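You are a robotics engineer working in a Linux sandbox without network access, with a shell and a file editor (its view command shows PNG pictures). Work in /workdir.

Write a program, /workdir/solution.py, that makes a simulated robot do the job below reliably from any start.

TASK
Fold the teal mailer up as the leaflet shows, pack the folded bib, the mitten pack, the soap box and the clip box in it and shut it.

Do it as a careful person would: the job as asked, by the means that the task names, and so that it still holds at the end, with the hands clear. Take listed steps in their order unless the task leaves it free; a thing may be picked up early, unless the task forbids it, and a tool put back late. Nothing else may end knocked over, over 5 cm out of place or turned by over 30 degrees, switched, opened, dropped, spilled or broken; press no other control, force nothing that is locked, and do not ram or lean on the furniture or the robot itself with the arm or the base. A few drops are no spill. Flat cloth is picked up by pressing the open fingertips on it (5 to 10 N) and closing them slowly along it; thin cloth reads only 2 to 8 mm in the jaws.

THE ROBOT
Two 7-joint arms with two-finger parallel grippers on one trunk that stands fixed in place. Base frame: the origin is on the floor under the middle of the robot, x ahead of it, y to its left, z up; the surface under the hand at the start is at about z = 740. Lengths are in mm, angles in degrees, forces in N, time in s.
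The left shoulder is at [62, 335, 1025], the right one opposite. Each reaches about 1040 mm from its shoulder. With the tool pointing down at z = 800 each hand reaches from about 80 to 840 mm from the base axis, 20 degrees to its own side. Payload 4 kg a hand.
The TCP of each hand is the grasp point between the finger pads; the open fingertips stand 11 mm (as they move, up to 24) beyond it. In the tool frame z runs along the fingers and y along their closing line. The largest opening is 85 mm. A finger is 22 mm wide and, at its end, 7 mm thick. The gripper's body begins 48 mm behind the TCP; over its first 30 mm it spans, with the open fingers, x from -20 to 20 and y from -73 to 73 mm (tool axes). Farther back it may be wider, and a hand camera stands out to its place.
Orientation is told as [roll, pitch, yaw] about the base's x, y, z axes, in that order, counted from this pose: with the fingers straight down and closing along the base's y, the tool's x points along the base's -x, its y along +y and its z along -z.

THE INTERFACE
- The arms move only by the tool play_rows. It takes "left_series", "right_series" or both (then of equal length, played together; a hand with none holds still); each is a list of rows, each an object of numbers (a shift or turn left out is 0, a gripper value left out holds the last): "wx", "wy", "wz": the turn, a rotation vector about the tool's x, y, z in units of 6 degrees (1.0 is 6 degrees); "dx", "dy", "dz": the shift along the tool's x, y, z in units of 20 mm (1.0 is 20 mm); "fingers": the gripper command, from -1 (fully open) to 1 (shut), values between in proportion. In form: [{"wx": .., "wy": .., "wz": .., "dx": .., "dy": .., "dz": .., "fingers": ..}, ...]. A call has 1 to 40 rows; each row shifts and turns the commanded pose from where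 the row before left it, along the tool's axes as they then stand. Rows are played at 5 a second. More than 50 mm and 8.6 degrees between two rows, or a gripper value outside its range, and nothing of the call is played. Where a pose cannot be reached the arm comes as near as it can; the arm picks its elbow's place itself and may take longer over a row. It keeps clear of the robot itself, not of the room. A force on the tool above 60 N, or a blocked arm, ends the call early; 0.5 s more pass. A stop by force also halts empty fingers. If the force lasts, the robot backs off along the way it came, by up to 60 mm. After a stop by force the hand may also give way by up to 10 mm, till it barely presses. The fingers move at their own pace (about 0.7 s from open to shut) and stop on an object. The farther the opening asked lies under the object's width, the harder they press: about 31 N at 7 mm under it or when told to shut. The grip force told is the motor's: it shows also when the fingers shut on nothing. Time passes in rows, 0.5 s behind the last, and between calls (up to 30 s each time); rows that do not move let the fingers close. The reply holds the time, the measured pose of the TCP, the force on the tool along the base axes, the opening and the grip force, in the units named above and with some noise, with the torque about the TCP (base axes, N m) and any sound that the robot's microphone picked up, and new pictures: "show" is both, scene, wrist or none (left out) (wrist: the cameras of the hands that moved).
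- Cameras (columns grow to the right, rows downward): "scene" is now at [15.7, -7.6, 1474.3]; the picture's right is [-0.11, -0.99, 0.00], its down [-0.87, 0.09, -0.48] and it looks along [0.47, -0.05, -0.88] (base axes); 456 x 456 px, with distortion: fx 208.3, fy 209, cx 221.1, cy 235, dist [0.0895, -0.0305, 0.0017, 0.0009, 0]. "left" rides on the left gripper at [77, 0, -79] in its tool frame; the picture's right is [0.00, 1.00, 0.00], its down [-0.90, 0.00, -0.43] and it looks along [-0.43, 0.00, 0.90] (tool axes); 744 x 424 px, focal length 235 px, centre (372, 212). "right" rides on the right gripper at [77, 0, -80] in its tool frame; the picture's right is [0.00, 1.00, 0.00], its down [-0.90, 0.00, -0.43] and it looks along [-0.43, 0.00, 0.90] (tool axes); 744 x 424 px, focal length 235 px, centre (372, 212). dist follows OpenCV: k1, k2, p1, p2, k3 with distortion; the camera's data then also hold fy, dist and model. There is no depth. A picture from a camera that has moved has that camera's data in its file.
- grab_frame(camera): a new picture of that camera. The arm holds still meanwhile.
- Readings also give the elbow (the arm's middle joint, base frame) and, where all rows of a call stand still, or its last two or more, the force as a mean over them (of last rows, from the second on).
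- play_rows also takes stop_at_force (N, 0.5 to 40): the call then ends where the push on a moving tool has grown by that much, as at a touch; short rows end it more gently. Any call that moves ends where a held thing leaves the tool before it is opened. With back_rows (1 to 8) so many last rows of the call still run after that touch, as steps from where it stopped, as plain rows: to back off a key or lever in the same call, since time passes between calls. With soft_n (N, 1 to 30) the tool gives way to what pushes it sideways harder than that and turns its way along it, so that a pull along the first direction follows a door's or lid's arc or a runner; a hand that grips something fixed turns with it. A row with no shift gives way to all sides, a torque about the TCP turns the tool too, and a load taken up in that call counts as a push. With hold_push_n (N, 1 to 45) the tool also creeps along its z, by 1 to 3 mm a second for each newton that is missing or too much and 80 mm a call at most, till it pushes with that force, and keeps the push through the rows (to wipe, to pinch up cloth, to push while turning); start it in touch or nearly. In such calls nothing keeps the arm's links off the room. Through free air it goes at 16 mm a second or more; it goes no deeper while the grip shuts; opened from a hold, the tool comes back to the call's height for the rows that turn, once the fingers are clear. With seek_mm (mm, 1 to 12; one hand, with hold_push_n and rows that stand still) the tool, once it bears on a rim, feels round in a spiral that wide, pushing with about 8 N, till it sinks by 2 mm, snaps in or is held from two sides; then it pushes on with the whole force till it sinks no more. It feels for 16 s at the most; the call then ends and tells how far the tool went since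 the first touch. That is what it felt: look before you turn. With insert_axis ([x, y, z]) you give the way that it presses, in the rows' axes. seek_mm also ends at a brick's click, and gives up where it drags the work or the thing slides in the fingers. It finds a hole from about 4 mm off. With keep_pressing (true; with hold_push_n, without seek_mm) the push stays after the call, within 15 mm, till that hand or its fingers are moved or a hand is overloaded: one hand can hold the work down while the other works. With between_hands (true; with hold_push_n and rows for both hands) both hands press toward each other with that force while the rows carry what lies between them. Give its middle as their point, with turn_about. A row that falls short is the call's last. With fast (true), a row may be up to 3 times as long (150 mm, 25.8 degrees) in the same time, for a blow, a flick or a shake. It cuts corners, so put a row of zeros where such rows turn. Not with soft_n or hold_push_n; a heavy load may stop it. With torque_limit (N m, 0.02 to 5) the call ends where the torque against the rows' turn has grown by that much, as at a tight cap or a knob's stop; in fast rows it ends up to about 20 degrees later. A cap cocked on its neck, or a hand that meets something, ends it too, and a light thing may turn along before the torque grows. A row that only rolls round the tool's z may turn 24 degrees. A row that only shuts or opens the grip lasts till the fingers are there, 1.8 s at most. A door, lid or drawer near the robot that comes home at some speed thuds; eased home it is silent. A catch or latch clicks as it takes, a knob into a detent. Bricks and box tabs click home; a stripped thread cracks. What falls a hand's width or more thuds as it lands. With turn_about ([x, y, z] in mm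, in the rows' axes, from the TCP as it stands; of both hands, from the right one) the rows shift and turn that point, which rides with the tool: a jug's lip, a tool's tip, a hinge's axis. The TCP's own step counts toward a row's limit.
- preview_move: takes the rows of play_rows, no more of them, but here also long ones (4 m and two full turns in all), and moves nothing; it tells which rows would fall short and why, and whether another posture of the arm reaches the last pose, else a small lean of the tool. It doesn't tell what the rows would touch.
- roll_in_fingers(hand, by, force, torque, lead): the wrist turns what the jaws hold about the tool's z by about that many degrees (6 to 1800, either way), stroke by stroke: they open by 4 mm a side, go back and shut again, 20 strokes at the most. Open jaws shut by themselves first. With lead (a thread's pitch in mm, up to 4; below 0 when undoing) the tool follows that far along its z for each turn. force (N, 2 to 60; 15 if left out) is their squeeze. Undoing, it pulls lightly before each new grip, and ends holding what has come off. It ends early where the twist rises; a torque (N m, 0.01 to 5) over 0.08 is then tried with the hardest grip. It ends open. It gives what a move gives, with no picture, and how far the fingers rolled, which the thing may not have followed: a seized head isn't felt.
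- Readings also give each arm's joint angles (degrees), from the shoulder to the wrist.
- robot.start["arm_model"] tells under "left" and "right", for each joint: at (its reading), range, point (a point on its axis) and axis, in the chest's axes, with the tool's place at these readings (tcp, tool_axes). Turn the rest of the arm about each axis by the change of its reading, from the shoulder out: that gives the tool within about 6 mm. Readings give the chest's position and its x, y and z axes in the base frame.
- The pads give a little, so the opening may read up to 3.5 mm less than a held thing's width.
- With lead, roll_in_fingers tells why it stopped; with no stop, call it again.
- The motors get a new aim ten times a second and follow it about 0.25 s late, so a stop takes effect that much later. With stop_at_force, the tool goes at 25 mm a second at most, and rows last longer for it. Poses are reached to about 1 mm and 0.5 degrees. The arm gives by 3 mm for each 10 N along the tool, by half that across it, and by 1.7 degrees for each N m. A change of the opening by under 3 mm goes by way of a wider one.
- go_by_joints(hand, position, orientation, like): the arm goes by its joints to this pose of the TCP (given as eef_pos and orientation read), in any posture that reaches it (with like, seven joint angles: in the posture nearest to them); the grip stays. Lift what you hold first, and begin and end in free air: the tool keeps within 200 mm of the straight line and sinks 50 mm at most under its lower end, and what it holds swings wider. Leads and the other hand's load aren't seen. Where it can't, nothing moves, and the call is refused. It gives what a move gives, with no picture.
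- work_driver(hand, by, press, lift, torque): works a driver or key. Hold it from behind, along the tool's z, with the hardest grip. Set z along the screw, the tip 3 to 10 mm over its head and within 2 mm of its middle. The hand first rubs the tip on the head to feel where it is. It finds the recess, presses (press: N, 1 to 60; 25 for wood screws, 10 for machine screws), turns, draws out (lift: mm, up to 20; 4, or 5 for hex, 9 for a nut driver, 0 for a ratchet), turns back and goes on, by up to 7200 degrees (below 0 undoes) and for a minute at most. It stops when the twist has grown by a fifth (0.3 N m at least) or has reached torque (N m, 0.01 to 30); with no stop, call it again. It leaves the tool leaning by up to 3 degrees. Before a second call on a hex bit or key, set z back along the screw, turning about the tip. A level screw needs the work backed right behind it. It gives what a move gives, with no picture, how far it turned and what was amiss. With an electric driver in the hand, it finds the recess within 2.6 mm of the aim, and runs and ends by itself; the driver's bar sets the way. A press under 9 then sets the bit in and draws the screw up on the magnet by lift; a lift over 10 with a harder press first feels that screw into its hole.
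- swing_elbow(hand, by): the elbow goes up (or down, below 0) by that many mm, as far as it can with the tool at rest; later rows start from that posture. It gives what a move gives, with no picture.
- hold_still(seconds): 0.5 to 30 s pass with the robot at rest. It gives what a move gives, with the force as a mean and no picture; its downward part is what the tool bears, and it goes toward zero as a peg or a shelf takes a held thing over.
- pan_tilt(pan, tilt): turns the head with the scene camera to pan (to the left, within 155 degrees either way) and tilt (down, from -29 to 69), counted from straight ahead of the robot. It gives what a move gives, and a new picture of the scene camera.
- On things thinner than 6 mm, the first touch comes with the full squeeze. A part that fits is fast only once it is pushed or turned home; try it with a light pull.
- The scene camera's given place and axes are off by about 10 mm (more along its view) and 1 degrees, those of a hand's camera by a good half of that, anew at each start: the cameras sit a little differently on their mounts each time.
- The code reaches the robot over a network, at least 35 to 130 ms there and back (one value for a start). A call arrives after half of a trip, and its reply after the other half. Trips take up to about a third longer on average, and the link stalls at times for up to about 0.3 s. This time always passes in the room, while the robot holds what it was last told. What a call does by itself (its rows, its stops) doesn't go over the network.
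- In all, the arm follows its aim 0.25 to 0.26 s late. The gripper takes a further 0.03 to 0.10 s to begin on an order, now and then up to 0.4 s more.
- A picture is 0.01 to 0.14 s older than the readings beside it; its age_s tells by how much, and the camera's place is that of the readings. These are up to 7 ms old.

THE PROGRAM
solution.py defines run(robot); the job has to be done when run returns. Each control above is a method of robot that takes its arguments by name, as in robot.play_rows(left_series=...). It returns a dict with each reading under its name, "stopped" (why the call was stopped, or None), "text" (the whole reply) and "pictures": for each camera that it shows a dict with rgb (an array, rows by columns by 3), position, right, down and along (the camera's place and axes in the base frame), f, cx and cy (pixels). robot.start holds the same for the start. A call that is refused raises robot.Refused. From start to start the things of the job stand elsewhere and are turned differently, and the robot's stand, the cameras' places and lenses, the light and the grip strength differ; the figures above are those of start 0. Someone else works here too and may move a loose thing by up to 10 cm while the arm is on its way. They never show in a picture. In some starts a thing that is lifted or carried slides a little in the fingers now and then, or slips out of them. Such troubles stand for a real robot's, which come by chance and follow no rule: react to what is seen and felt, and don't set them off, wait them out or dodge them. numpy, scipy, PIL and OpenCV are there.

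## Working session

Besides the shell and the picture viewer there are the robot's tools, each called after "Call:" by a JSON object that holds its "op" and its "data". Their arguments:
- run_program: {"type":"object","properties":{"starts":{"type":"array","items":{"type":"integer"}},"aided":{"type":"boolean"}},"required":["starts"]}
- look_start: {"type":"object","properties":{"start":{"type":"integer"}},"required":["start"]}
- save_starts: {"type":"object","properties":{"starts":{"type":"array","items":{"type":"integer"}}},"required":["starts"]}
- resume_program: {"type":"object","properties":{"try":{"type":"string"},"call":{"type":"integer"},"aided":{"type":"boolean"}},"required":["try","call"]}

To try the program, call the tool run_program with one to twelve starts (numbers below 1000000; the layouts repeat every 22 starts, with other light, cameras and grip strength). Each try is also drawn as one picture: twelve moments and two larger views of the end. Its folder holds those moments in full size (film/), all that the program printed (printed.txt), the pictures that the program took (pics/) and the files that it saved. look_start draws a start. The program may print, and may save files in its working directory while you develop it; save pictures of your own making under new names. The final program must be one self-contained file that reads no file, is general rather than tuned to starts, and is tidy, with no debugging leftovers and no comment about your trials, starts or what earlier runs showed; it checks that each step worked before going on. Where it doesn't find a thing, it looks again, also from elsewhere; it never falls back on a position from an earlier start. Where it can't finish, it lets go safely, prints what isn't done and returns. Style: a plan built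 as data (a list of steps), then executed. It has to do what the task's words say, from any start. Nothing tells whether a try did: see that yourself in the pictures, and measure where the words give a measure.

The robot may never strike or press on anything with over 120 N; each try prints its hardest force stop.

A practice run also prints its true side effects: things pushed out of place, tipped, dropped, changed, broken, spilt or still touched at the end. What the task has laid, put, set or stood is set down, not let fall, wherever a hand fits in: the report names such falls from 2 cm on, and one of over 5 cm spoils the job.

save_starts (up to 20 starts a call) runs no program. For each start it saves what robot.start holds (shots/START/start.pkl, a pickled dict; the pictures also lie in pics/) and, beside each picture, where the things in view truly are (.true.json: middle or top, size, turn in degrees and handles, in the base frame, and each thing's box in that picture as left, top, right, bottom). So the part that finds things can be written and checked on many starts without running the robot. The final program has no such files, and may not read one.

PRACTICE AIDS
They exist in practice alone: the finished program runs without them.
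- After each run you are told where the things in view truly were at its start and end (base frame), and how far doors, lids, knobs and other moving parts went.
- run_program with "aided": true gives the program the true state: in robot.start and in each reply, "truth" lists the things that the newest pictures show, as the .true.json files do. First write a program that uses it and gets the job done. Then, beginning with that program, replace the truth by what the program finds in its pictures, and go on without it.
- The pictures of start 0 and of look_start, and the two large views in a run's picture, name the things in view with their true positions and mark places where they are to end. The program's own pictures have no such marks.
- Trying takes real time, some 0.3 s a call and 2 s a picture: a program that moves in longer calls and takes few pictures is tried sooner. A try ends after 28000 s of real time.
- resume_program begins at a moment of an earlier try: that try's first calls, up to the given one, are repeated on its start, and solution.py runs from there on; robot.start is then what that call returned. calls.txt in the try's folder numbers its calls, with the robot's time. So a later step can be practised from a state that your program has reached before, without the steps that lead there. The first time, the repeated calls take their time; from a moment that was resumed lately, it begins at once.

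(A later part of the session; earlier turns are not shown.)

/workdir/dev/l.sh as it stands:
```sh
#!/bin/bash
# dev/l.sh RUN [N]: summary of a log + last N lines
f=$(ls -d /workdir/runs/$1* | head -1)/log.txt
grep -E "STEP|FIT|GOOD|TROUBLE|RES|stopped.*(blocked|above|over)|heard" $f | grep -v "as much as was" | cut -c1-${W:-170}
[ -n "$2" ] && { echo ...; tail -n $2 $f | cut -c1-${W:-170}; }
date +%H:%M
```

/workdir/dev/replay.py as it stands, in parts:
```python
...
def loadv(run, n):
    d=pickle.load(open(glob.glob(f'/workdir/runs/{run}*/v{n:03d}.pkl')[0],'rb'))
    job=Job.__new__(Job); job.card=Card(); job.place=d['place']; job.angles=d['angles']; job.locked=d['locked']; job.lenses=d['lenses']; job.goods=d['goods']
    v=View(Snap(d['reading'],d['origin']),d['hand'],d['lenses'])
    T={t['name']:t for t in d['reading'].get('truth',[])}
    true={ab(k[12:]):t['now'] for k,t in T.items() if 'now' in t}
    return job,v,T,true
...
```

```bash
cd /workdir; cat src/c_vision.py
```

```text
# ---------------------------------------------------------------- seeing

def gripper_parts(width):
    """Corner points of convex pieces that cover a hand, from its fingertips' middle along the tool's axes."""
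    gap, reach = width / 2, finger_reach(width)
    ring = [(cos(a), sin(a)) for a in range(0, 360, 45)]
    parts = [[(r * c, r * s, -reach - back) for back, r in ((48, 46), (150, 54), (340, 58)) for c, s in ring],
             [(x, y, -reach - back) for x in (-58, 102) for y in (-26, 26) for back in (68, 150)]]
    for side in (1, -1):
        for half, profile in ((12, [(gap, 0), (gap + 8, 0), (gap + 9, -38), (gap, -38)]),
                              (15, [(gap + 7, -8), (gap + 33, -48), (gap + 33, -58), (gap, -52)]),
                              (21, [(gap, -40), (gap + 33, -48), (73, -95), (37, -reach - 88), (5, -reach - 78)])):
            parts.append([(x, side * y, z) for x in (-half, half) for y, z in profile])
    return [np.array(part, float) for part in parts]


class View:
    """A picture from a hand's camera. A lens holds that camera's errors: shift, turn and focal length."""

    def __init__(self, body, hand, lenses):
        picture = body.call('grab_frame', camera=hand)['pictures'][hand]
        self.hand, self.lenses = hand, lenses
        self.position = (np.array(picture['position']) - body.origin) @ TABLE_AXES
        axes = np.column_stack([picture[key] for key in ('right', 'down', 'along')])
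        self.axes = Rotation.from_matrix(TABLE_AXES.T @ axes).as_matrix()
        self.focal, self.centre = picture['f'], np.array([picture['cx'], picture['cy']]) - 0.5
        rgb = np.asarray(picture['rgb'], np.float32)
        self.hidden = self._hands_in_view(body, rgb.shape[:2])
        self.rgb = rgb / self._table_colour(rgb)
        red, green, blue = np.moveaxis(gaussian_filter(self.rgb, (0.6, 0.6, 0)), -1, 0)
        self.teal = (green + blue) / 2 - red
        self.is_teal = (self.teal > 0.17 * (green + blue) + 0.015) & (abs(green - blue) < 0.3 * green)

    def _table_colour(self, rgb):
        pixels = rgb[::4, ::4][~self.hidden[::4, ::4]]
        pale = pixels[np.ptp(pixels, axis=1) < 0.3 * pixels.max(1)]
        return np.median(pale[pale.sum(1) >= np.percentile(pale.sum(1), 60)], axis=0)

    def _hands_in_view(self, body, shape):
        mask = np.zeros(shape, np.uint8)
        for hand in HANDS:
            tip, turn = body.pose(hand)
            for part in gripper_parts(body.width(hand))[2 if hand == self.hand else 0:]:
                points = tip + part @ turn.T
                if ((points - self.position) @ self.axes[:, 2]).max() > 20:
                    pixels = np.clip(self.project(points), -3e4, 3e4).astype(np.int32)
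                    cv2.fillConvexPoly(mask, cv2.convexHull(pixels), 1)
        return cv2.dilate(mask, np.ones((15, 15), np.uint8)) > 0

    def camera(self, lens=None):
        lens = self.lenses[self.hand] if lens is None else lens
        return (self.position + self.axes @ lens[:3],
                self.axes @ Rotation.from_rotvec(lens[3:6], degrees=True).as_matrix(),
                self.focal * (1 + lens[6] / 100))

    def project(self, points, lens=None):
        position, axes, focal = self.camera(lens)
        local = (points - position) @ axes
        return self.centre + focal * local[..., :2] / np.maximum(local[..., 2:], 4)

    def rays(self, pixels):
        position, axes, focal = self.camera()
        return position, np.c_[(pixels - self.centre) / focal, np.ones(len(pixels))] @ axes.T

    def sample(self, image, pixels, outside=0.0, order=1):
        return map_coordinates(image, [pixels[..., 1], pixels[..., 0]], output=np.float32, order=order, cval=outside)

    def shows(self, pixels):
        return self.sample(self.hidden, pixels, outside=1, order=0) == 0

    def from_above(self, points):
        """The colours at a grid of points, and where they are seen."""
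        pixels = self.project(points).astype(np.float32)
        return cv2.remap(self.rgb.astype(np.float32), pixels, None, cv2.INTER_LINEAR), self.shows(pixels)


class Card:
    """The mailer as the cameras see it: slabs with teal faces and folds, and brown cut edges."""

    def __init__(self):
        self.planes, self.brown, rims = {}, {}, []
        for index, (name, panel) in enumerate(PANELS.items()):
            creases = [p for p in PANELS.values() if p.parent == name] + [panel] * bool(panel.parent)
            planes, brown = [(0, 0, 1, CARD), (0, 0, -1, 0)], [False, False]
            for start, end in zip(panel.outline, np.roll(panel.outline, -1, axis=0)):
                length = np.linalg.norm(end - start)
                along = (end - start) / length
                planes.append((along[1], -along[0], 0, along[1] * start[0] - along[0] * start[1]))
                brown.append(not any(abs((np.array([start, end]) - p.hinge[:2]) @ p.axis[1::-1]).max() < 0.1
                                     for p in creases))
                count = int(np.ceil(length / 4))
                rims += [(index, *(start + along * length * (k + 0.5) / count), z, *along, 0)
                         for k in range(count) for z in (0, CARD)]
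            self.planes[name], self.brown[name] = np.array(planes, float), np.array(brown)
        rims = np.array(rims)
        self.panel, self.points, self.tangents = rims[:, 0].astype(int), rims[:, 1:4], rims[:, 4:]

    def rim(self, place, angles, chosen, ahead=0):
        """Chosen points on the panels' rims, in the table frame."""
        turns, shifts = map(np.array, zip(*folded(angles).values()))
        panel, flat = self.panel[chosen], self.points[chosen] + ahead * self.tangents[chosen]
        return laid(place, np.einsum('nij,nj->ni', turns[panel], flat) + shifts[panel])

    def hit(self, place, angles, start, rays):
        """How deep each ray first meets the card, and whether it is teal there."""
        start, rays = seen_from(place, start), rays @ rotation((0, 0, 1), place[2])
        depth, teal = np.full(len(rays), np.inf), np.zeros(len(rays), bool)
        for name, (turn, shift) in folded(angles).items():
            normals = self.planes[name][:, :3] @ turn.T
            rate = rays @ normals.T + 1e-12
            cross = (self.planes[name][:, 3] - normals @ (start - shift)) / rate
            entries = np.where(rate < 0, cross, -np.inf)
            entry = entries.max(1)
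            nearer = (entry < np.where(rate > 0, cross, np.inf).min(1)) & (entry > 0) & (entry < depth)
            depth[nearer], teal[nearer] = entry[nearer], ~self.brown[name][entries[nearer].argmax(1)]
        return depth, teal

    def borders(self, view, place, angles, names=PANELS):
        """The rim points at which the view should show teal ending: their indices, pixels and outward normals."""
        chosen = np.flatnonzero(np.isin(self.panel, [list(PANELS).index(name) for name in names]))
        points = self.rim(place, angles, chosen)
        pixels = view.project(points)
        along = view.project(self.rim(place, angles, chosen, ahead=1)) - pixels
        scale = np.linalg.norm(along, axis=1)
        position, axes, focal = view.camera()
        depth = (points - position) @ axes[:, 2]
        keep = view.shows(pixels) & (depth > 30) & (scale * depth / focal > 0.3)
        chosen, pixels, depth = chosen[keep], pixels[keep], depth[keep]
        normals = along[keep, ::-1] * [1, -1] / scale[keep, None]
        (near_a, teal_a), (near_b, teal_b) = (self.hit(place, angles, *view.rays(pixels + side * normals))
                                              for side in (-0.5, 0.5))
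        keep = (teal_a != teal_b) & (abs(np.minimum(near_a, near_b) - depth) < 6)
        return chosen[keep], pixels[keep], (normals * np.where(teal_a, 1, -1)[:, None])[keep]

    @staticmethod
    def _drop(view, pixels, normals, offsets):
        """How much the teal falls off outward, at these offsets along the normals."""
        line = pixels[:, None] + normals[:, None] * offsets[None, :, None]
        inner, outer = line - normals[:, None], line + normals[:, None]
        return (view.sample(view.teal, inner) - view.sample(view.teal, outer)) * view.shows(inner) * view.shows(outer)

    def _match(self, view, place, angles, reach):
        chosen, pixels, normals = self.borders(view, place, angles)
        offsets = np.arange(-reach - 1, reach + 1.01, 0.25)
        drop = self._drop(view, pixels, normals, offsets)
        best = (drop * (1 - 0.5 * (offsets / (reach + 1)) ** 2)).argmax(1)
        peak = drop[np.arange(len(best)), best]
        weights = np.clip(drop - 0.6 * peak[:, None], 1e-9, None) * (abs(offsets - offsets[best, None]) < 2)
        offset = weights @ offsets / weights.sum(1)
        good = (peak > 0.035) & (abs(offset) < reach)
        return chosen[good], (pixels + normals * offset[:, None])[good], normals[good]

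    def support(self, views, place, angles, names=PANELS):
        """For each border point that the views should show, from 0 to 1 how clearly they do."""
        drops = [self._drop(view, *self.borders(view, place, angles, names)[1:], np.array([-0.7, 0, 0.7])).max(1)
                 for view in views]
        return np.clip(np.concatenate(drops) / 0.07, 0, 1)

    def scan(self, views, place, angles, name, span):
        """The angle of one crease, within a span about its guess, that suits the views best."""
        names = [name]
        for child, panel in PANELS.items():
            if panel.parent in names:
                names.append(child)
        trials = angles[name] + sweep(-span, span, 1.5 if len(names) == 1 else 0.7)
        scores = [(self.support(views, place, {**angles, name: a}, names) - 0.3).sum() for a in trials]
        return float(trials[np.argmax(gaussian_filter(scores, 0.7) - 0.1 * abs(trials - angles[name]))])

    def fit(self, views, place, angles, free=(), lenses=None, reaches=(6, 3, 2)):
        """Refines the place and the free crease angles; with lenses, the cameras' errors as well."""
        hands = sorted({view.hand for view in views}) if lenses else []
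        start = np.r_[place, [angles.get(name, 0) for name in free], np.zeros(7 * len(hands))]
        spread = np.r_[30, 30, 10, [3] * len(free), [4, 4, 5, 0.6, 0.6, 0.6, 0.5] * len(hands)]

        def unpack(x):
            return (x[:3], {**angles, **dict(zip(free, x[3:]))},
                    dict(zip(hands, x[3 + len(free):].reshape(-1, 7))))

        def misses(x):
            place, angles, lens = unpack(x)
            return np.concatenate([
                ((view.project(self.rim(place, angles, chosen), lens.get(view.hand)) - found) * normals).sum(1)
                for view, (chosen, found, normals) in zip(views, matches)] + [0.3 * (x - start) / spread])

        x = np.concatenate([start[:3 + len(free)]] + [lenses[hand] for hand in hands])
        for reach in reaches:
            matches = [self._match(view, *unpack(x)[:2], reach) for view in views]
            x = least_squares(misses, x, loss='cauchy', f_scale=reach / 4, x_scale=spread, max_nfev=12).x
            if lenses:
                lenses.update(unpack(x)[2])
        return unpack(x)[:2]

    def search(self, views, guess, angles, shift, swing):
        """The rough place, within a shift and a swing of the guess, at which the card covers the teal in view."""
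        floor = grid(np.arange(-290, 291, 20.0), np.arange(-190, 391, 20.0), 0).reshape(-1, 3)
        probes = []
        for view in views:
            start = view.camera()[0]
            rays = laid(guess, floor) - start
            depth, _ = self.hit(guess, angles, start, rays)
            covered = np.isfinite(depth)
            near = cv2.dilate(covered.reshape(30, 30).astype(np.uint8), np.ones((5, 5), np.uint8)).ravel() > 0
            points = seen_from(guess, start + rays * np.where(covered, depth, 1)[:, None])
            vote = gaussian_filter(np.where(view.hidden, 0, 2.0 * view.is_teal - 1), 2)
            probes.append((view, vote, points[near], np.where(covered, 1.0, -1.0)[near]))
        best = np.array(guess, float)
        for step, turn in ((16, 8), (4, 2)):
            shifts = grid(sweep(-shift, shift, step), sweep(-shift, shift, step), 0).reshape(-1, 3)
            trials = []
            for angle in best[2] + sweep(-swing, swing, turn):
                scores = sum(view.sample(vote, view.project(laid((*best[:2], angle), points) + shifts[:, None]))
                             @ signs for view, vote, points, signs in probes)
                trials.append((scores.max(), *(best[:2] + shifts[scores.argmax(), :2]), angle))
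            best, shift, swing = np.array(max(trials)[1:]), step, turn
        return np.r_[best[:2], wrap(best[2])]


def teal_middle(views):
    """The middle of the largest patch of teal on the table, or None."""
    points = grid(np.arange(-700, 700, 5.0), np.arange(150, 1000, 5.0), CARD)
    votes = 0
    for view in views:
        pixels = view.project(points)
        votes = votes + (2 * view.sample(view.is_teal, pixels, order=0) - 1) * view.shows(pixels)
    count, labels, stats, _ = cv2.connectedComponentsWithStats((votes > 0).astype(np.uint8))
    if count < 2 or stats[1:, cv2.CC_STAT_AREA].max() * 25 < 30000:
        return None
    return points[labels == 1 + stats[1:, cv2.CC_STAT_AREA].argmax()].mean(0)


def table_edge(views, place):
    """The table's near edge by the mailer, as a place on it whose v points into the table, or None."""
    best = (0, None)
    for angle in np.arange(-50, 50.1, 1.0):
        depths = np.arange(-330, 0, 2.0)
        points = laid((*place[:2], angle), grid(np.arange(-330, 331, 10.0), depths, 0))
        rises, counts = 0, 0
        for view in views:
            rgb, seen = view.from_above(points)
            seen &= view.sample(view.is_teal, view.project(points), order=0) == 0
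            light = np.log(rgb.mean(-1) + 0.03)
            usable = seen[4:] & seen[:-4] & (rgb[4:].min(-1) > 0.6)
            rises = rises + (np.clip(light[4:] - light[:-4], -0.1, 0.35) * usable).sum(1)
            counts = counts + seen[4:].sum(1)
        scores = gaussian_filter(rises / (counts + 20), 1.5)
        if scores.max() > best[0]:
            best = (scores.max(), np.r_[laid((*place[:2], angle), [0, depths[2 + scores.argmax()], 0])[:2], angle])
    return best[1] if best[0] > 0.06 else None


def likeness(rgb, good, pitch):
    """Two maps: how much each colour stands out as the top of this good, and how well it tells it from others."""
    logs = np.log(gaussian_filter(rgb, (0.7, 0.7, 0)) + 0.02)
    tint = logs[..., ::2] - logs[..., 1:2]

    def near(colour):
        return np.exp(-((tint - colour) ** 2).sum(-1) / (2 * (0.06 + 0.15 * np.linalg.norm(colour)) ** 2))

    light = logs.max(-1)
    if not any(good.colour):
        blue = gaussian_filter(tint[..., 1] - tint[..., 0], 2 / pitch)
        printed = np.clip((blue - minimum_filter(blue, int(24 / pitch))) / 0.06, 0, 1) * (abs(blue) < 0.25)
        return 3 * np.maximum(light, -0.7), gaussian_filter(printed, 3 / pitch) * np.clip(2 + 2.5 * light, 0, 1)
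    own = near(good.colour)
    body = np.maximum(own, near(BAND_COLOUR)) if good.banded else own
    return body * np.clip(1.3 + light, 0, 1.3), own


def good_score(maps, good, trials):
    """How well the top of a good fits maps from likeness() at trial places, given in the maps' own mm."""
    stands_out, own, seen, pitch = maps
    half = np.array([good.length, good.width]) / 2
    turns = np.stack([[cos(trials[:, 2]), sin(trials[:, 2])], [-sin(trials[:, 2]), cos(trials[:, 2])]])

    def at(image, points):
        cells = (np.einsum('pi,ijn->npj', points, turns) + trials[:, None, :2]) / pitch
        return map_coordinates(image, [cells[..., 1], cells[..., 0]], output=np.float32, order=1, mode='nearest')

    spread, gap, steps, visible = np.linspace(-0.85, 0.85, 9), 1 + 1.2 * pitch, [], 1
    for normal in np.array([(1, 0), (-1, 0), (0, 1), (0, -1)]):
        side = (normal + spread[:, None] * normal[::-1]) * half
        steps.append(np.tanh(at(stands_out, side - gap * normal) - at(stands_out, side + gap * normal)).mean(1))
        visible = visible * at(seen, side + gap * normal).min(1)
    us, vs = ((0.7, 0.85), (0.2, 0.7)) if good.banded else ((0.2, 0.55), (0.2, 0.45))
    inside = np.array([(a * u, b * v) for u, v, a, b in product(us, vs, (-1, 1), (-1, 1))]) * half
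    return (np.mean(steps, axis=0) + np.min(steps, axis=0)) / 2 * at(own, inside).mean(1) * visible


def find_good(views, name, middle, reach, floor=0.0):
    """The best place of a good within reach (u, v) of a middle, and a score; over 0.2 it is there."""
    good, best = GOODS[name], (None, 0)
    pitch = 1.0 if max(reach) < 150 else 2.0
    corner = np.asarray(middle[:2], float) - reach - 50
    us, vs = (np.arange(0, 2 * side + 100, pitch) for side in reach)
    for view in views:
        rgb, seen = view.from_above(grid(corner[0] + us, corner[1] + vs, floor + good.height))
        maps = (*likeness(rgb, good, pitch), seen.astype(np.float32), pitch)
        mark = gaussian_filter(maps[1] * seen, 14 / pitch)
        peaks = np.argwhere((mark == cv2.dilate(mark, np.ones((15, 15)))) & seen & (mark > 0.2 * mark.max()))
        for row, column in sorted(peaks, key=lambda cell: -mark[tuple(cell)])[:4 if any(good.colour) else 16]:
            offsets = sweep(-18, 18, 3)
            trials = np.stack(np.meshgrid(us[column] + offsets, vs[row] + offsets, np.arange(0, 180, 7.5)),
                              -1).reshape(-1, 3)
            start = trials[good_score(maps, good, trials).argmax()]
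            tuned = minimize(lambda x: -good_score(maps, good, x[None])[0], start, method='Nelder-Mead',
                             options=dict(initial_simplex=start + 2 * np.eye(4, 3), xatol=0.1, maxfev=80))
            place = tuned.x + [*corner, 0]
            if -tuned.fun > best[1] and (abs(place[:2] - middle[:2]) <= reach).all():
                best = (place, -tuned.fun)
    return best


def bare_table(views, points):
    """Which points of a grid on the table top any view shows as bare table."""
    bare = False
    for view in views:
        rgb, seen = view.from_above(points)
        light = gaussian_filter(np.log(rgb.mean(-1) + 0.03), 0.7)
        bare = bare | (seen & (rgb.min(-1) > 0.65) & (np.ptp(rgb, axis=-1) < 0.12)
                       & (np.hypot(*np.gradient(light)) < 0.04))
    return bare
```

```bash
cd /workdir; ls runs | tail -8; W=200 dev/l.sh 056_start0 50
```

```text
052_start7
053_start7
054_start7
055_start7
056_start0
056_start11
056_start12
056_start18
STEP 0 find the mailer and the goods call 0 real 0s
   8 GOOD folded bib [-212.3  550.4   41.1] 0.72 err[-2.3 -2.6  0.1]
   8 GOOD mitten pack [-321.2  536.7  125.2] 0.74 err[-0.2 -0.3  0.2]
   8 GOOD soap box [470.8 540.6 163.1] 0.45 err[-0.2 -1.4  1.1]
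   8 GOOD clip box [409.4 743.  129.2] 0.64 err[-2.6 -3.  -0.8]
STEP 1 set aside goods that lie in the way call 6 real 117s
   12 GOOD folded bib [-206.2  553.6   40.6] 0.65 err[ 3.8  0.6 -0.4]
STEP 2 slide the blank to the table edge call 21 real 156s
   31 FIT True sup 0.98/778 [ 21.  483.8 -19.6] err[-1.  -0.2  0.4] t0  (0.6s)
   41 FIT True sup 0.99/454 [ 22.  476.8  -0.6] err[ 1.  -1.2  0.4] t0  (0.4s)
   49 FIT True sup 0.98/778 [ 17.6 507.8  -0.8] err[-0.4 -0.2  0.2] t0  (0.7s)
STEP 3 calibrate the hand cameras call 48 real 212s
   51 FIT True sup 0.98/860 [ 17.2 507.8  -0.7] err[-0.8 -0.2  0.3] t0  (0.8s)
STEP 4 crease the front and back walls call 70 real 264s
   77 FIT True sup 0.97/779 [ 17.5 509.2  -0.9] err[-1.5 -0.8  0.1] t0  (0.5s)
   99 FIT True sup 0.96/685 [ 25.3 511.9  -0.3] err[-1.7 -0.1 -0.3] t0 Fr=55/55 Ba=36/36 (5.3s)
STEP 5 stand the back wall up call 98 real 368s
   108 FIT True sup 0.86/463 [ 26.1 510.8  -0.7] err[-0.9 -0.2  0.3] t0 Fr=55/55 Ba=93/92 LBE=0/-24 (2.6s)
   111 FIT True sup 0.95/565 [ 26.  510.6  -0.7] err[-1.  -0.4  0.3] t0 Fr=55 Ba=93 RBE=-28/-24 LBE=23/-24 (3.0s)
STEP 6 stand the front wall up call 110 real 489s
STEP 7 fold the left back ear in call 117 real 505s
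   128 FIT True sup 0.90/524 [ 26.7 512.2  -0.9] err[-1.3  0.2  0.1] t0 Fr=90/90 Ba=88/87 RBE=-28/-24 LBE=83 (3.4s)
STEP 8 fold the left front ear in call 127 real 567s
   138 FIT True sup 0.90/567 [ 27.2 512.   -0.9] err[-0.8  1.   0.1] t0 Fr=91/90 Ba=88/87 RBE=-28/-24 LFE=92/90 LBE=83 (3.3s)
STEP 9 pass the front wall to the left hand call 137 real 622s
   149 FIT True sup 0.94/465 [ 26.6 513.4  -1.1] err[-1.4  0.4 -0.1] t0 Fr=90/89 Ba=86/85 RBE=-27 LFE=92/90 LBE=82/5 (2.9s)
STEP 10 fold the right back ear in call 148 real 674s
   159 FIT True sup 0.96/479 [ 26.7 513.1  -1. ] err[-1.3  0.1 -0. ] t0 Fr=90/89 Ba=75/76 RBE=88 LFE=92/90 LBE=67/5 (3.8s)
STEP 11 fold the right front ear in call 158 real 740s
   169 FIT True sup 0.96/529 [ 26.9 512.9  -1. ] err[-1.1 -0.1 -0. ] t0 Fr=90/89 Ba=80/80 RFE=94/92 RBE=88 LFE=92/90 LBE=63/5 (4.5s)
STEP 12 raise the right side wall call 168 real 809s
   179 FIT True sup 0.93/468 [ 25.6 511.7  -0.9] err[-1.4  0.7  0.1] t0 Fr=90/90 Ba=81/81 RFE=93/92 RBE=87 RO=43 LFE=92/89 LBE=63/5 (4.4s)
STEP 13 pass the front wall to the right hand call 178 real 858s
   190 FIT True sup 0.85/564 [ 26.8 512.2  -1.2] err[-0.2  0.2 -0.2] t0 Fr=90/90 Ba=83/83 RFE=93/92 RBE=90/86 RO=42/41 LFE=92/89 LBE=63 (2.9s)
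STEP 14 raise the left side wall call 189 real 914s
   200 FIT True sup 0.79/532 [ 29.5 513.   -1.2] err[ 3.5  0.  -0.2] t3 Fr=90/90 Ba=75/76 RFE=93/92 RBE=91/86 RO=37/41 LFE=92/89 LBE=63 LO=19 (4.6s)
   210 FIT True sup 0.79/527 [ 29.7 514.6  -1.1] err[ 3.7  0.6 -0.1] t3 Fr=90/90 Ba=77/77 RFE=93/92 RBE=91/86 RO=36/41 LFE=91/89 LBE=63 LO=21 (5.5s)
   220 FIT True sup 0.81/534 [ 31.6 514.1  -1.4] err[ 5.6  0.1 -0.4] t2 Fr=90/90 Ba=78/78 RFE=93/92 RBE=94/86 RO=39/41 LFE=89/89 LBE=63 LO=19 (4.2s)
TROUBLE the left side wall does not come up
...
174 692s play l tip[ 74.8 -62.6  37.2] F[1.1 1.  1.4] w3.1 j7 -146 oF[-0.4 -0.4 -0.1] 
175 699s play r tip[249.1 -28.2 149.2] F[ 0.5 -0.1  0.1] w0.0 j7 120 oF[ 0.7 -0.2  1.4] 
176 700s play r tip[246.3 -29.1 286.7] F[-0.6 -0.3 -0.3] w0.0 j7 110 oF[ 1.2 -0.6  1.3] 
177 702s play r tip[247.5 -28.  286.6] F[-0.9  0.3  0.3] w85.3 j7 111 oF[0.3 0.5 1.9] 
178 705s go_b r tip[170.1  36.9 290.5] F[ 0.1  0.  -0.1] w85.3 j7 149 oF[-0.1  0.7  2.1] 
   179 FIT True sup 0.93/468 [ 25.6 511.7  -0.9] err[-1.4  0.7  0.1] t0 Fr=90/90 Ba=81/81 RFE=93/92 RBE=87 RO=43 LFE=92/89 LBE=63/5 (4.4s)
STEP 13 pass the front wall to the right hand call 178 real 858s
180 711s play r tip[171.8  38.3 289.9] F[-0.2 -0.2  0.2] w33.0 j7 149 oF[-0.7 -0.1  1.6] 
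181 726s go_b r tip[ 74.8 -60.3 285.7] F[0.4 0.1 0.6] w33.0 j7 -132 oF[-0.3  0.5  1.7] 
182 728s play r tip[ 75.5 -61.6  36.8] F[0.3 0.2 0.2] w33.0 j7 -141 oF[1.1 0.5 3. ] 
183 730s play r tip[ 75.  -60.7  37.2] F[ 0.4 -0.3  0. ] w3.3 j7 -141 oF[0.5 0.9 1.5] 
184 731s play r tip[ 75.1 -60.8  37.2] F[ 0.8 -0.7  0.4] w3.3 j7 -141 oF[0.9 1.  1.2] 
185 732s play l tip[ 73.1 -61.1  38. ] F[ 0.5  0.1 -0.2] w35.8 j7 -146 oF[-0.3  0.4  0.8] 
186 734s play l tip[ 73.7 -62.9 130.8] F[0.7 0.3 0.3] w35.8 j7 -142 oF[0.7 0.8 0.5] 
187 736s play l tip[ 72.2 -63.1 284.4] F[ 0.6 -0.   0.2] w35.8 j7 -137 oF[-0.1 -0.1 -0.1] 
188 736s play l tip[ 74.3 -63.5 285.1] F[ 0.8 -0.6  0.2] w85.1 j7 -137 oF[ 0.1 -1.1  0.6] 
189 752s go_b l tip[169.3  36.4 290. ] F[-0.7  0.6 -0.3] w85.1 j7 145 oF[-0.4 -0.4 -0.5] 
   190 FIT True sup 0.85/564 [ 26.8 512.2  -1.2] err[-0.2  0.2 -0.2] t0 Fr=90/90 Ba=83/83 RFE=93/92 RBE=90/86 RO=42/41 LFE=92/89 LBE=63 (2.9s)
STEP 14 raise the left side wall call 189 real 914s
191 756s play l tip[171.6  35.1 290.8] F[-0.5 -0.3 -0.4] w0.0 j7 146 oF[ 0.2 -0.2  0.9] 
192 760s go_b l tip[264.2 -39.9 287.1] F[-0.3  0.2 -0.8] w0.0 j7 115 oF[ 0.8 -0.5  0.5] 
193 763s play r tip[ 72.8 -34.7  85.5] F[-0.4 -0.5  1.9] w2.9 j7 -125 oF[-1.   0.1 -0.2] 
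194 767s play l tip[211.7 -37.2  38.1] F[ 1.4  0.6 -0.2] w0.0 j7 132 oF[0.3 0.4 1.8] 
195 770s play r tip[ 74.4 -59.6  38.5] F[-0.   0.8  3.1] w3.4 j7 -141 oF[ 0.6 -0.3 -0.6] 
196 777s play l tip[249.  -28.4 150. ] F[ 0.   0.4 -0.2] w0.0 j7 118 oF[0.1 0.1 2.5] 
197 779s play l tip[246.3 -28.7 286.5] F[-0.4  0.4  0.4] w0.0 j7 106 oF[0.6 0.2 2.6] 
198 780s play l tip[248.2 -30.  285.7] F[0.  0.1 0.2] w85.3 j7 107 oF[-0.5 -0.8  1.7] 
199 784s go_b l tip[170.1  36.9 290. ] F[-0.4  0.  -0.1] w85.3 j7 146 oF[0. 0. 2.] 
   200 FIT True sup 0.79/532 [ 29.5 513.   -1.2] err[ 3.5  0.  -0.2] t3 Fr=90/90 Ba=75/76 RFE=93/92 RBE=91/86 RO=37/41 LFE=92/89 LBE=63 LO=19 (4.6s)
201 790s play l tip[173.7  35.9 290.4] F[ 0.5 -0.2 -0.6] w0.0 j7 146 oF[ 0.5 -0.4  1.8] 
202 794s go_b l tip[264.7 -40.4 280.6] F[-0.1 -0.5 -0.9] w0.0 j7 115 oF[-0.5  0.6  3.1] 
203 796s play r tip[ 70.9 -34.4  86.8] F[-0.8 -0.7  1.4] w3.1 j7 -125 oF[-0.4 -0.3  0.8] 
204 801s play l tip[208.1 -38.5  39. ] F[0.  1.3 0.3] w0.0 j7 130 oF[-0.5 -0.3  0.9] 
205 804s play r tip[ 71.6 -59.6  38.7] F[ 0.5 -0.3  0.9] w3.1 j7 -141 oF[ 0.2 -0.4  0.1] 
206 811s play l tip[251.  -27.6 150.2] F[-0.  -0.3  0.1] w0.0 j7 118 oF[ 1.3 -0.7  3.9] 
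207 813s play l tip[250.2 -25.5 282.3] F[ 0.8 -0.1  0. ] w0.0 j7 107 oF[ 1.  -0.8  2.7] 
208 815s play l tip[249.9 -25.7 282. ] F[ 0.3  0.5 -0.4] w85.2 j7 107 oF[ 1.  -0.6  3.6] 
209 818s go_b l tip[169.7  37.1 290. ] F[-0.6  0.4 -0.3] w85.2 j7 146 oF[ 1.  -0.2  3. ] 
   210 FIT True sup 0.79/527 [ 29.7 514.6  -1.1] err[ 3.7  0.6 -0.1] t3 Fr=90/90 Ba=77/77 RFE=93/92 RBE=91/86 RO=36/41 LFE=91/89 LBE=63 LO=21 (5.5s)
211 825s play l tip[168.6  36.  290.7] F[-0.2 -0.6 -0.4] w0.0 j7 146 oF[0.9 0.8 2.8] 
212 829s go_b l tip[264.4 -39.9 282.5] F[ 0.9 -0.   0. ] w0.0 j7 115 oF[ 0.  -0.2  2.8] 
213 832s play r tip[ 70.1 -35.6  86.5] F[-0.3 -0.1  1.4] w3.1 j7 -125 oF[-0.7 -0.2  0.5] 
214 837s play l tip[210.  -39.8  37.1] F[-0.2  0.4 -0.2] w0.0 j7 131 oF[-0.4 -0.5  1.4] 
215 840s play r tip[ 70.2 -62.   38.9] F[ 0.4 -0.5  2.5] w3.1 j7 -142 oF[ 0.4 -0.1  0.5] 
216 848s play l tip[249.7 -28.8 149.9] F[-0.5  0.2 -1.2] w0.0 j7 117 oF[0.3 0.  4.1] 
217 849s play l tip[249.1 -31.4 282.2] F[-0.6  0.7 -0.8] w0.0 j7 106 oF[0.3 0.7 3.5] 
218 851s play l tip[248.4 -30.3 281.8] F[-0.2 -0.3 -0.1] w85.2 j7 107 oF[-0.6 -0.   3. ] 
219 854s go_b l tip[170.1  36.5 289.5] F[ 0.2 -0.4 -0.6] w85.2 j7 146 oF[ 0.  -0.2  4.3] 
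   220 FIT True sup 0.81/534 [ 31.6 514.1  -1.4] err[ 5.6  0.1 -0.4] t2 Fr=90/90 Ba=78/78 RFE=93/92 RBE=94/86 RO=39/41 LFE=89/89 LBE=63 LO=19 (4.2s)
TROUBLE the left side wall does not come up
00:18
```

```bash
cd /workdir; W=200 dev/l.sh 056_start18
```

```text
STEP 0 find the mailer and the goods call 0 real 0s
   9 GOOD folded bib [-199.2  430.     2.3] 0.66 err[-9.2 -0.   0.3]
   9 GOOD mitten pack [-108.5  693.4   19.8] 0.71 err[-10.5  -0.6  -0.2]
   9 GOOD soap box [360.7 574.7  68.2] 0.46 err[-8.3  0.7  0.2]
   9 GOOD clip box [348.4 442.2 142.5] 0.81 err[-8.6 -0.8 -0.5]
STEP 1 set aside goods that lie in the way call 7 real 124s
   14 GOOD folded bib [-186.9  422.     2.6] 0.71 err[ 3.1 -8.   0.6]
   18 GOOD folded bib [-187.   421.9    2.3] 0.69 err[ 3.  -8.1  0.3]
   32 GOOD mitten pack [-93.1 687.5  20. ] 0.72 err[ 4.9 -6.5  0. ]
   37 GOOD mitten pack [-93.3 687.4  20.4] 0.72 err[ 4.7 -6.6  0.4]
STEP 2 slide the blank to the table edge call 46 real 199s
   55 FIT True sup 0.98/755 [  1.5 387.8 -29.5] err[-7.5 -0.2 -0.5] t0  (0.8s)
   64 FIT True sup 0.99/442 [  7.5 378.8 -14.4] err[-0.5 -7.2 -0.4] t0  (0.5s)
   72 FIT True sup 0.98/784 [ -6.2 415.3 -15.1] err[-7.2  0.3 -0.1] t0  (0.6s)
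   80 FIT True sup 0.98/453 [  2.9 406.2   0.8] err[ 0.9 -7.8 -0.2] t0  (0.7s)
STEP 3 calibrate the hand cameras call 79 real 264s
   82 FIT True sup 0.95/907 [ -5.6 413.8   0.8] err[-7.6 -0.2 -0.2] t0  (0.8s)
STEP 4 crease the front and back walls call 101 real 322s
   108 FIT True sup 0.98/794 [ -0.3 402.8   0.6] err[-0.3 -0.2 -0.4] t0  (0.6s)
   115 FIT True sup 0.97/787 [ -0.7 403.2   0.7] err[-0.7  0.2 -0.3] t0  (0.5s)
   137 FIT True sup 0.97/637 [  4.8 512.   -0.7] err[-0.2 -0.   0.3] t0 Fr=55/55 Ba=36/37 (4.8s)
STEP 5 stand the back wall up call 136 real 453s
   146 FIT True sup 0.88/482 [  5.7 511.6  -1.1] err[-0.3  0.6 -0.1] t0 Fr=55/54 Ba=90/90 LBE=0/-18 (4.2s)
   149 FIT True sup 0.97/643 [  5.2 511.4  -1.1] err[-0.8  0.4 -0.1] t0 Fr=55 Ba=90 RBE=-22/-18 LBE=-22/-18 (4.8s)
STEP 6 stand the front wall up call 148 real 562s
STEP 7 fold the left back ear in call 155 real 582s
   166 FIT True sup 0.97/516 [  5.2 515.8  -1.1] err[-0.8 -0.2 -0.1] t0 Fr=90/88 Ba=77/77 RBE=-21/-18 LBE=85 (2.5s)
STEP 8 fold the left front ear in call 165 real 641s
   176 FIT True sup 0.97/566 [  6.2 516.6  -1.8] err[-0.8 -0.4  0.2] t0 Fr=90/88 Ba=77/77 RBE=-21/-18 LFE=94/91 LBE=87 (4.4s)
STEP 9 pass the front wall to the left hand call 175 real 694s
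   187 FIT True sup 0.96/493 [  6.7 517.1  -1.8] err[-0.3  1.1  0.2] t0 Fr=90/89 Ba=80/80 RBE=-22 LFE=94/91 LBE=87/85 (3.4s)
STEP 10 fold the right back ear in call 186 real 755s
   197 FIT True sup 0.95/514 [  6.3 516.7  -1.8] err[-0.7  0.7  0.2] t0 Fr=90/89 Ba=70/71 RBE=89 LFE=94/91 LBE=87/85 (3.6s)
STEP 11 fold the right front ear in call 196 real 826s
   207 FIT True sup 0.96/559 [  6.6 516.8  -1.8] err[-0.4  0.8  0.2] t0 Fr=91/89 Ba=78/78 RFE=91/89 RBE=89 LFE=94/91 LBE=88/85 (3.4s)
STEP 12 raise the right side wall call 206 real 893s
   217 FIT True sup 0.93/494 [  5.8 516.9  -1.9] err[-1.2  0.9  0.1] t0 Fr=90/90 Ba=79/79 RFE=90/89 RBE=89 RO=42 LFE=94/91 LBE=89/85 (4.6s)
STEP 13 pass the front wall to the right hand call 216 real 940s
   228 FIT True sup 0.95/593 [  6.2 518.5  -2.3] err[-0.8 -0.5 -0.3] t0 Fr=91/89 Ba=81/81 RFE=90/89 RBE=91/87 RO=44/41 LFE=94/91 LBE=85 (3.4s)
STEP 14 raise the left side wall call 227 real 997s
   238 FIT True sup 0.88/518 [  6.3 519.4  -2.1] err[ 0.3  0.4 -0.1] t0 Fr=90/89 Ba=79/79 RFE=90/89 RBE=91/87 RO=39/40 LFE=92/91 LBE=86 LO=42 (4.7s)
STEP 15 roll the left side wall in call 237 real 1049s
   245 FIT True sup 0.91/496 [  5.7 518.9  -2.2] err[-0.3 -0.1 -0.2] t0 Fr=90/89 Ba=91/90 RFE=90/89 RBE=91/87 RO=41/40 LFE=93/91 LBE=85 LO=41 (4.4s)
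251 944s play l tip[100.2  -0.1  13.6] F[ 0.3 -1.2 -0.9] w10.3 j7 131 oF[-0.6  0.5  1.2] heard: click, click
   260 FIT True sup 0.85/352 [  5.9 519.6  -2.4] err[ 0.9  0.6 -0.4] t0 Li=-0/1 RFE=90/89 RBE=92/87 RO=41/40 (2.3s)
STEP 16 pass the front wall to the left hand call 259 real 1157s
   271 FIT True sup 0.94/430 [  5.9 522.3  -2.9] err[-0.1  2.3 -0.9] t0 Li=-1/1 RFE=91/89 RBE=91 RO=42 (2.8s)
STEP 17 roll the right side wall in call 270 real 1239s
280 1034s play r tip[99.   0.4 65.5] F[ 2.  -4.3 19.9] w0.0 j7 130 oF[-1.3  1.6 -0.1] heard: click, click
   285 FIT True sup 0.94/282 [  5.7 522.6  -3. ] err[ 0.7  2.6 -1. ] t0 Li=-1/1 (2.4s)
STEP 18 let go of the front wall call 284 real 1300s
   291 FIT True sup 0.96/344 [  3.9 521.6  -2. ] err[-1.1  1.6 -0. ] t0 Li=-1/1 (2.1s)
STEP 19 pack the folded bib call 290 real 1320s
   296 GOOD folded bib [-330.2  550.8    0. ] 0.61 err[3.8 0.8 0. ]
   304 FIT True sup 0.85/194 [  5.4 522.1  -2.3] err[ 0.4  2.1 -0.3] t0 Li=-2/1 (1.0s)
   312 FIT True sup 0.83/301 [  5.4 522.6  -2.7] err[ 0.4  2.6 -0.7] t0 Li=-0/1 (1.7s)
   312 GOOD folded bib [-22.4 530.3  88.3] 0.53 err[-1.4 -1.7  0.3]
   329 FIT True sup 0.80/251 [  5.2 522.5  -2.7] err[ 0.2  2.5 -0.7] t0 Li=-0/1 (1.3s)
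   329 GOOD folded bib [-54.1 532.3  84. ] 0.49 err[-1.1 -1.7 -0. ]
STEP 20 pack the mitten pack call 334 real 1422s
   337 GOOD mitten pack [-324.8  403.1    0.6] 0.56 err[4.2 0.1 0.6]
   345 FIT True sup 0.83/199 [  5.3 522.5  -2.3] err[ 1.3  2.5 -0.3] t0 Li=-0/1 (0.9s)
   353 FIT True sup 0.93/260 [  2.4 522.5  -2.3] err[-1.6  2.5 -0.3] t0 Li=-1/1 (1.3s)
   353 GOOD mitten pack [ 30.9 528.   87.1] 0.58 err[-1.1 -1.   0.1]
   369 FIT True sup 0.85/264 [  4.  520.6  -1.9] err[-2.   0.6  0.1] t0 Li=-1/1 (1.3s)
   369 GOOD mitten pack [ 61.6 526.7  90.9] 0.56 err[-0.4 -2.3 -0.1]
   380 FIT True sup 0.85/271 [  6.5 520.7  -1.8] err[-1.5  0.7  0.2] t0 Li=-1/1 (1.5s)
   380 GOOD mitten pack [ 66.1 527.1  90.7] 0.57 err[-0.9 -1.9 -0.3]
STEP 21 pack the soap box call 384 real 1538s
   387 GOOD soap box [367.1 574.8  68.5] 0.33 err[-1.9  0.8  0.5]
   395 FIT True sup 0.92/176 [  6.1 521.6  -2.2] err[-1.9  1.6 -0.2] t0 Li=-1/1 (1.0s)
   403 FIT True sup 0.88/314 [  9.4 520.5  -2.3] err[ 1.4  0.5 -0.3] t0 Li=-1/1 (1.8s)
   403 GOOD soap box [  8.2 549.5  -2.5] 0.69 err[ 1.2 -0.5 -0.5]
STEP 22 pack the clip box call 404 real 1576s
   407 GOOD clip box [355.4 440.6 144.7] 0.52 err[-1.6 -2.4  1.7]
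   415 FIT True sup 0.79/185 [  6.8 521.9  -2.3] err[-1.2  1.9 -0.3] t0 Li=-1/1 (1.1s)
   423 FIT True sup 0.86/314 [  9.3 520.9  -2.3] err[ 1.3  0.9 -0.3] t0 Li=-1/1 (1.6s)
   423 GOOD clip box [  6.6 502.9  -0.4] 0.82 err[-0.4 -0.1  0.6]
STEP 23 hold the front wall call 424 real 1610s
STEP 24 fold the left wing in call 429 real 1621s
   439 FIT True sup 0.89/313 [  9.5 523.1  -2. ] err[ 0.5  1.1 -0. ] t0 Li=-0/-1 LW=95 (2.3s)
STEP 25 let go of the front wall call 438 real 1692s
   445 FIT True sup 0.96/327 [  9.1 522.9  -2.7] err[ 0.1  0.9 -0.7] t0 Li=-0/-1 LW=96/97 (1.8s)
STEP 26 hold the front wall call 444 real 1711s
STEP 27 fold the right wing in call 450 real 1729s
   460 FIT True sup 0.93/284 [  6.7 525.   -3.4] err[-1.3  1.  -0.4] t0 Li=-1/-1 RW=93 LW=98/97 (1.3s)
STEP 28 bend the tuck flap call 459 real 1794s
   471 FIT True sup 0.89/403 [  7.4 524.5  -2.9] err[-1.6  0.5  0.1] t0 Li=1/1 Tu=61 RW=93 LW=98/96 (2.5s)
STEP 29 let go of the front wall call 470 real 1844s
   477 FIT True sup 0.90/487 [  9.  524.3  -2.7] err[0.  1.3 0.3] t0 Li=2/1 Tu=62/63 RW=97/94 LW=94/96 (2.5s)
STEP 30 shut the lid call 476 real 1865s
   485 FIT True sup 0.92/397 [  7.6 524.1  -3. ] err[-1.4  0.1  0. ] t0 Li=1/1 Tu=62/63 RW=94 LW=89/96 (1.8s)
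   496 FIT True sup 0.87/206 [ 10.6 521.4  -3.6] err[ 0.6 -0.6  0.4] t0 Fr=90/84 Li=91/91 LW=90/96 (2.1s)
00:18
```

```bash
cd /workdir; cat dev/replay.py dev/off.py dev/mk.sh; ls runs/056_start0 | head -80 | tr '\n' ' '; sed -n '/^STEP 5/,/^STEP 8/p' runs/056_start0/log.txt | cut -c1-170
```

```text
exec(open('/workdir/dev/off.py').read())
def loadv(run, n):
    d=pickle.load(open(glob.glob(f'/workdir/runs/{run}*/v{n:03d}.pkl')[0],'rb'))
    job=Job.__new__(Job); job.card=Card(); job.place=d['place']; job.angles=d['angles']; job.locked=d['locked']; job.lenses=d['lenses']; job.goods=d['goods']
    v=View(Snap(d['reading'],d['origin']),d['hand'],d['lenses'])
    T={t['name']:t for t in d['reading'].get('truth',[])}
    true={ab(k[12:]):t['now'] for k,t in T.items() if 'now' in t}
    return job,v,T,true
def show(job,true): return ' '.join(f"{short(n)}={job.angles.get(n,0):.0f}"+(f"/{true[n]:.0f}" if n in true else '') for n in PANELS if (n in job.angles and n not in job.locked) or (n in true and abs(true[n]-job.angles.get(n,0))>4))
def overlay(job,v,name,angles=None,place=None,scale=2):
    im=np.clip(v.rgb*190,0,255).astype(np.uint8); im[v.hidden]=im[v.hidden]*0.7
    im=cv2.resize(im,None,fx=scale,fy=scale,interpolation=cv2.INTER_CUBIC)
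    _,px,n=job.card.borders(v,job.place if place is None else place,angles or job.angles)
    d=job.card._drop(v,px,n,np.array([-0.7,0,0.7])).max(1)
    for p,dd in zip(px,d): cv2.circle(im,tuple(np.round((p+0.5)*scale-0.5).astype(int)),1,(255,255,0) if dd>0.04 else (255,0,0),-1)
    Image.fromarray(im).save(name)
import glob, json, sys, time
for f in sorted(glob.glob('/workdir/src/*.py')): exec(open(f).read())
exec(open('/workdir/dev/dbg.py').read())
from PIL import Image
def truth(start):
    T={}
    for f in glob.glob(f'/workdir/shots/{start%22}/pics/*.true.json'):
        d=json.load(open(f)); d=d['things'] if isinstance(d,dict) and 'things' in d else d
        for t in d: T[t['name']]=t
    return T
def load(run,name='views.pkl',lenses=None):
    lenses=lenses or {h:np.zeros(7) for h in HANDS}
    return [View(Snap(r,np.array([0,0,740.])),h,lenses) for h,t,r in pickle.load(open(glob.glob(f'/workdir/runs/{run}*/{name}')[0],'rb'))],lenses
#!/bin/bash
# final: dev/mk.sh </dev/null ; dev: stdin is appended after dev/dbg.py
cd /workdir; cat src/*.py dev/dbg.py - > solution.py
calls.txt film film.png log.txt pics printed.txt s00.pkl s01.pkl s02.pkl s03.pkl s04.pkl s05.pkl s06.pkl s07.pkl s08.pkl s09.pkl s10.pkl s11.pkl s12.pkl s13.pkl s14.pkl solution.py v003.pkl v004.pkl v007.pkl v008.pkl v012.pkl v031.pkl v041.pkl v049.pkl v051.pkl v054.pkl v056.pkl v058.pkl v060.pkl v063.pkl v065.pkl v067.pkl v069.pkl v077.pkl v099.pkl v108.pkl v111.pkl v128.pkl v138.pkl v149.pkl v159.pkl v169.pkl v179.pkl v190.pkl v200.pkl v210.pkl v220.pkl STEP 5 stand the back wall up call 98 real 368s
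100 301s play r tip[164.1  36.3 290.8] F[0.1 0.  0.2] w0.1 j7 150 oF[ 2.9 -3.5 22.3] 
101 309s go_b r tip[200.8 216.  205.3] F[-0.3 -0.1 -0.3] w0.1 j7 8 oF[ 2.  -3.8 22.2] 
102 318s play r tip[34.4 31.7 33.3] F[-0.1  4.7 18.9] w0.1 j7 -2 oF[ 2.1 -1.8 21.4] 
105 385s play r tip[200.5 105.3 240.1] F[-0.3 -0.6 -0.2] w0.1 j7 7 oF[ 1.4 -3.3 20.7] 
106 387s play r tip[201.3 106.6 240.6] F[0.3 0.4 0.4] w85.3 j7 7 oF[ 2.  -2.5 21.6] 
107 395s go_b r tip[169.7  37.1 289.7] F[-0.4 -0.5 -0.6] w85.3 j7 149 oF[ 1.7 -2.7 20.8] 
   108 FIT True sup 0.86/463 [ 26.1 510.8  -0.7] err[-0.9 -0.2  0.3] t0 Fr=55/55 Ba=93/92 LBE=0/-24 (2.6s)
109 400s play l tip[208.3  -9.5 278.1] F[ 0.2  1.2 -0.8] w84.9 j7 -118 oF[ 0.1 -1.1 -0.5] 
110 402s go_b r tip[169.7  36.9 290.7] F[ 0.3 -0.6 -0.1] w85.3 j7 149 oF[-1.3 -0.5 -0.2] 
   111 FIT True sup 0.95/565 [ 26.  510.6  -0.7] err[-1.  -0.4  0.3] t0 Fr=55 Ba=93 RBE=-28/-24 LBE=23/-24 (3.0s)
STEP 6 stand the front wall up call 110 real 489s
112 406s play r tip[169.9  36.9 290.4] F[0.8 0.  0.3] w50.3 j7 149 oF[-0.1  0.1  0.3] 
113 421s go_b r tip[ 74.9 -87.3 289.1] F[ 0.1 -0.5  0.1] w50.3 j7 -133 oF[-0.1 -0.4 -0.6] 
114 423s play r tip[ 74.9 -86.1  26.4] F[ 0.  -0.5 -0.5] w50.3 j7 -147 oF[0.3 0.1 0.6] 
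115 426s play r tip[ 75.5 -60.5  28.4] F[ 0.3 -1.9  7. ] w3.0 j7 -144 oF[-0.2  0.4  0. ] 
116 427s play r tip[ 75.5 -60.3  28.4] F[-0.1 -1.7  3.6] w3.0 j7 -144 oF[-0.2  0.3  1.3] 
117 428s play r tip[ 75.5 -60.3  28.4] F[ 0.7 -1.3  3.9] w3.0 j7 -144 oF[-0.1 -0.9  0.6] 
STEP 7 fold the left back ear in call 117 real 505s
118 429s play l tip[208.2  -6.9 289.1] F[-0.2 -0.2  0.1] w84.9 j7 -118 oF[-0.3 -1.1  3.4] 
119 431s play l tip[207.6  -4.9 288. ] F[0.  0.5 0.5] w0.0 j7 -118 oF[ 0.  -1.8  3. ] 
120 444s go_b l tip[214.7  83.1 288.5] F[0.1 0.6 0.8] w0.0 j7 116 oF[-0.   0.1  3.7] 
121 452s play l tip[72.8 24.2 38.2] F[0.4 0.4 0.6] w0.0 j7 155 oF[-0.4  0.5  2.9] 
122 454s play l tip[63.2 34.3 38.6] F[ 0.7 -0.1  0.6] w0.0 j7 150 oF[1.1 0.4 3.1] 
124 474s play l tip[137.7  -1.4 120. ] F[ 1.5  0.4 -0.4] w0.0 j7 127 oF[-0.1  0.6  3. ] 
125 476s play l tip[137.8  -2.1 288.7] F[-0.  -0.2 -0.1] w0.0 j7 125 oF[0.5 0.4 4. ] 
126 477s play l tip[136.2  -0.2 289.2] F[-0.7  0.2  0.4] w84.7 j7 123 oF[ 0.1 -0.2  2.8] 
127 482s go_b l tip[170.   37.1 290. ] F[-0.1  0.1  0.3] w84.7 j7 145 oF[-0.3 -0.   3.5] 
   128 FIT True sup 0.90/524 [ 26.7 512.2  -0.9] err[-1.3  0.2  0.1] t0 Fr=90/90 Ba=88/87 RBE=-28/-24 LBE=83 (3.4s)
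STEP 8 fold the left front ear in call 127 real 567s
```

```bash
cd /workdir; cat > /tmp/a.py <<'E'
exec(open('/workdir/dev/replay.py').read())
ims=[]
for run,n in (('056_start0',111),('056_start0',128),('056_start0',149),('056_start18',166)):
    job,v,T,true=loadv(run,n)
    ims.append(np.clip(v.rgb*190,0,255).astype(np.uint8)); print(true)
Image.fromarray(np.vstack([np.hstack(ims[:2]),np.hstack(ims[2:])])).save('/tmp/a.png')
E
python /tmp/a.py
```

```text
{'right wing': 0.2, 'tuck': 1.1, 'left wing': 0.2, 'lid': 0.9, 'right back ear': -24.4, 'left back ear': -24.4, 'left front ear': 0.2, 'left inner': 0.4, 'left top': -0.4, 'left outer': 0.0}
{'right front ear': 0.0, 'front': 89.9, 'right outer': 0.1, 'right top': -0.0, 'back': 87.2, 'right back ear': -24.3, 'right wing': 0.2, 'right inner': -0.0, 'lid': 0.6, 'left wing': 0.2}
{'left front ear': 89.6, 'front': 89.3, 'left outer': 0.1, 'left top': -0.4, 'left back ear': 5.1, 'back': 85.4, 'left wing': 0.2, 'left inner': 0.3, 'lid': 0.6, 'right wing': 0.2}
{'right front ear': -0.0, 'front': 88.4, 'right outer': 0.0, 'right top': -0.0, 'right back ear': -18.2, 'back': 77.4, 'right inner': -0.0, 'right wing': 0.2, 'lid': 0.8, 'left wing': 0.2}
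```

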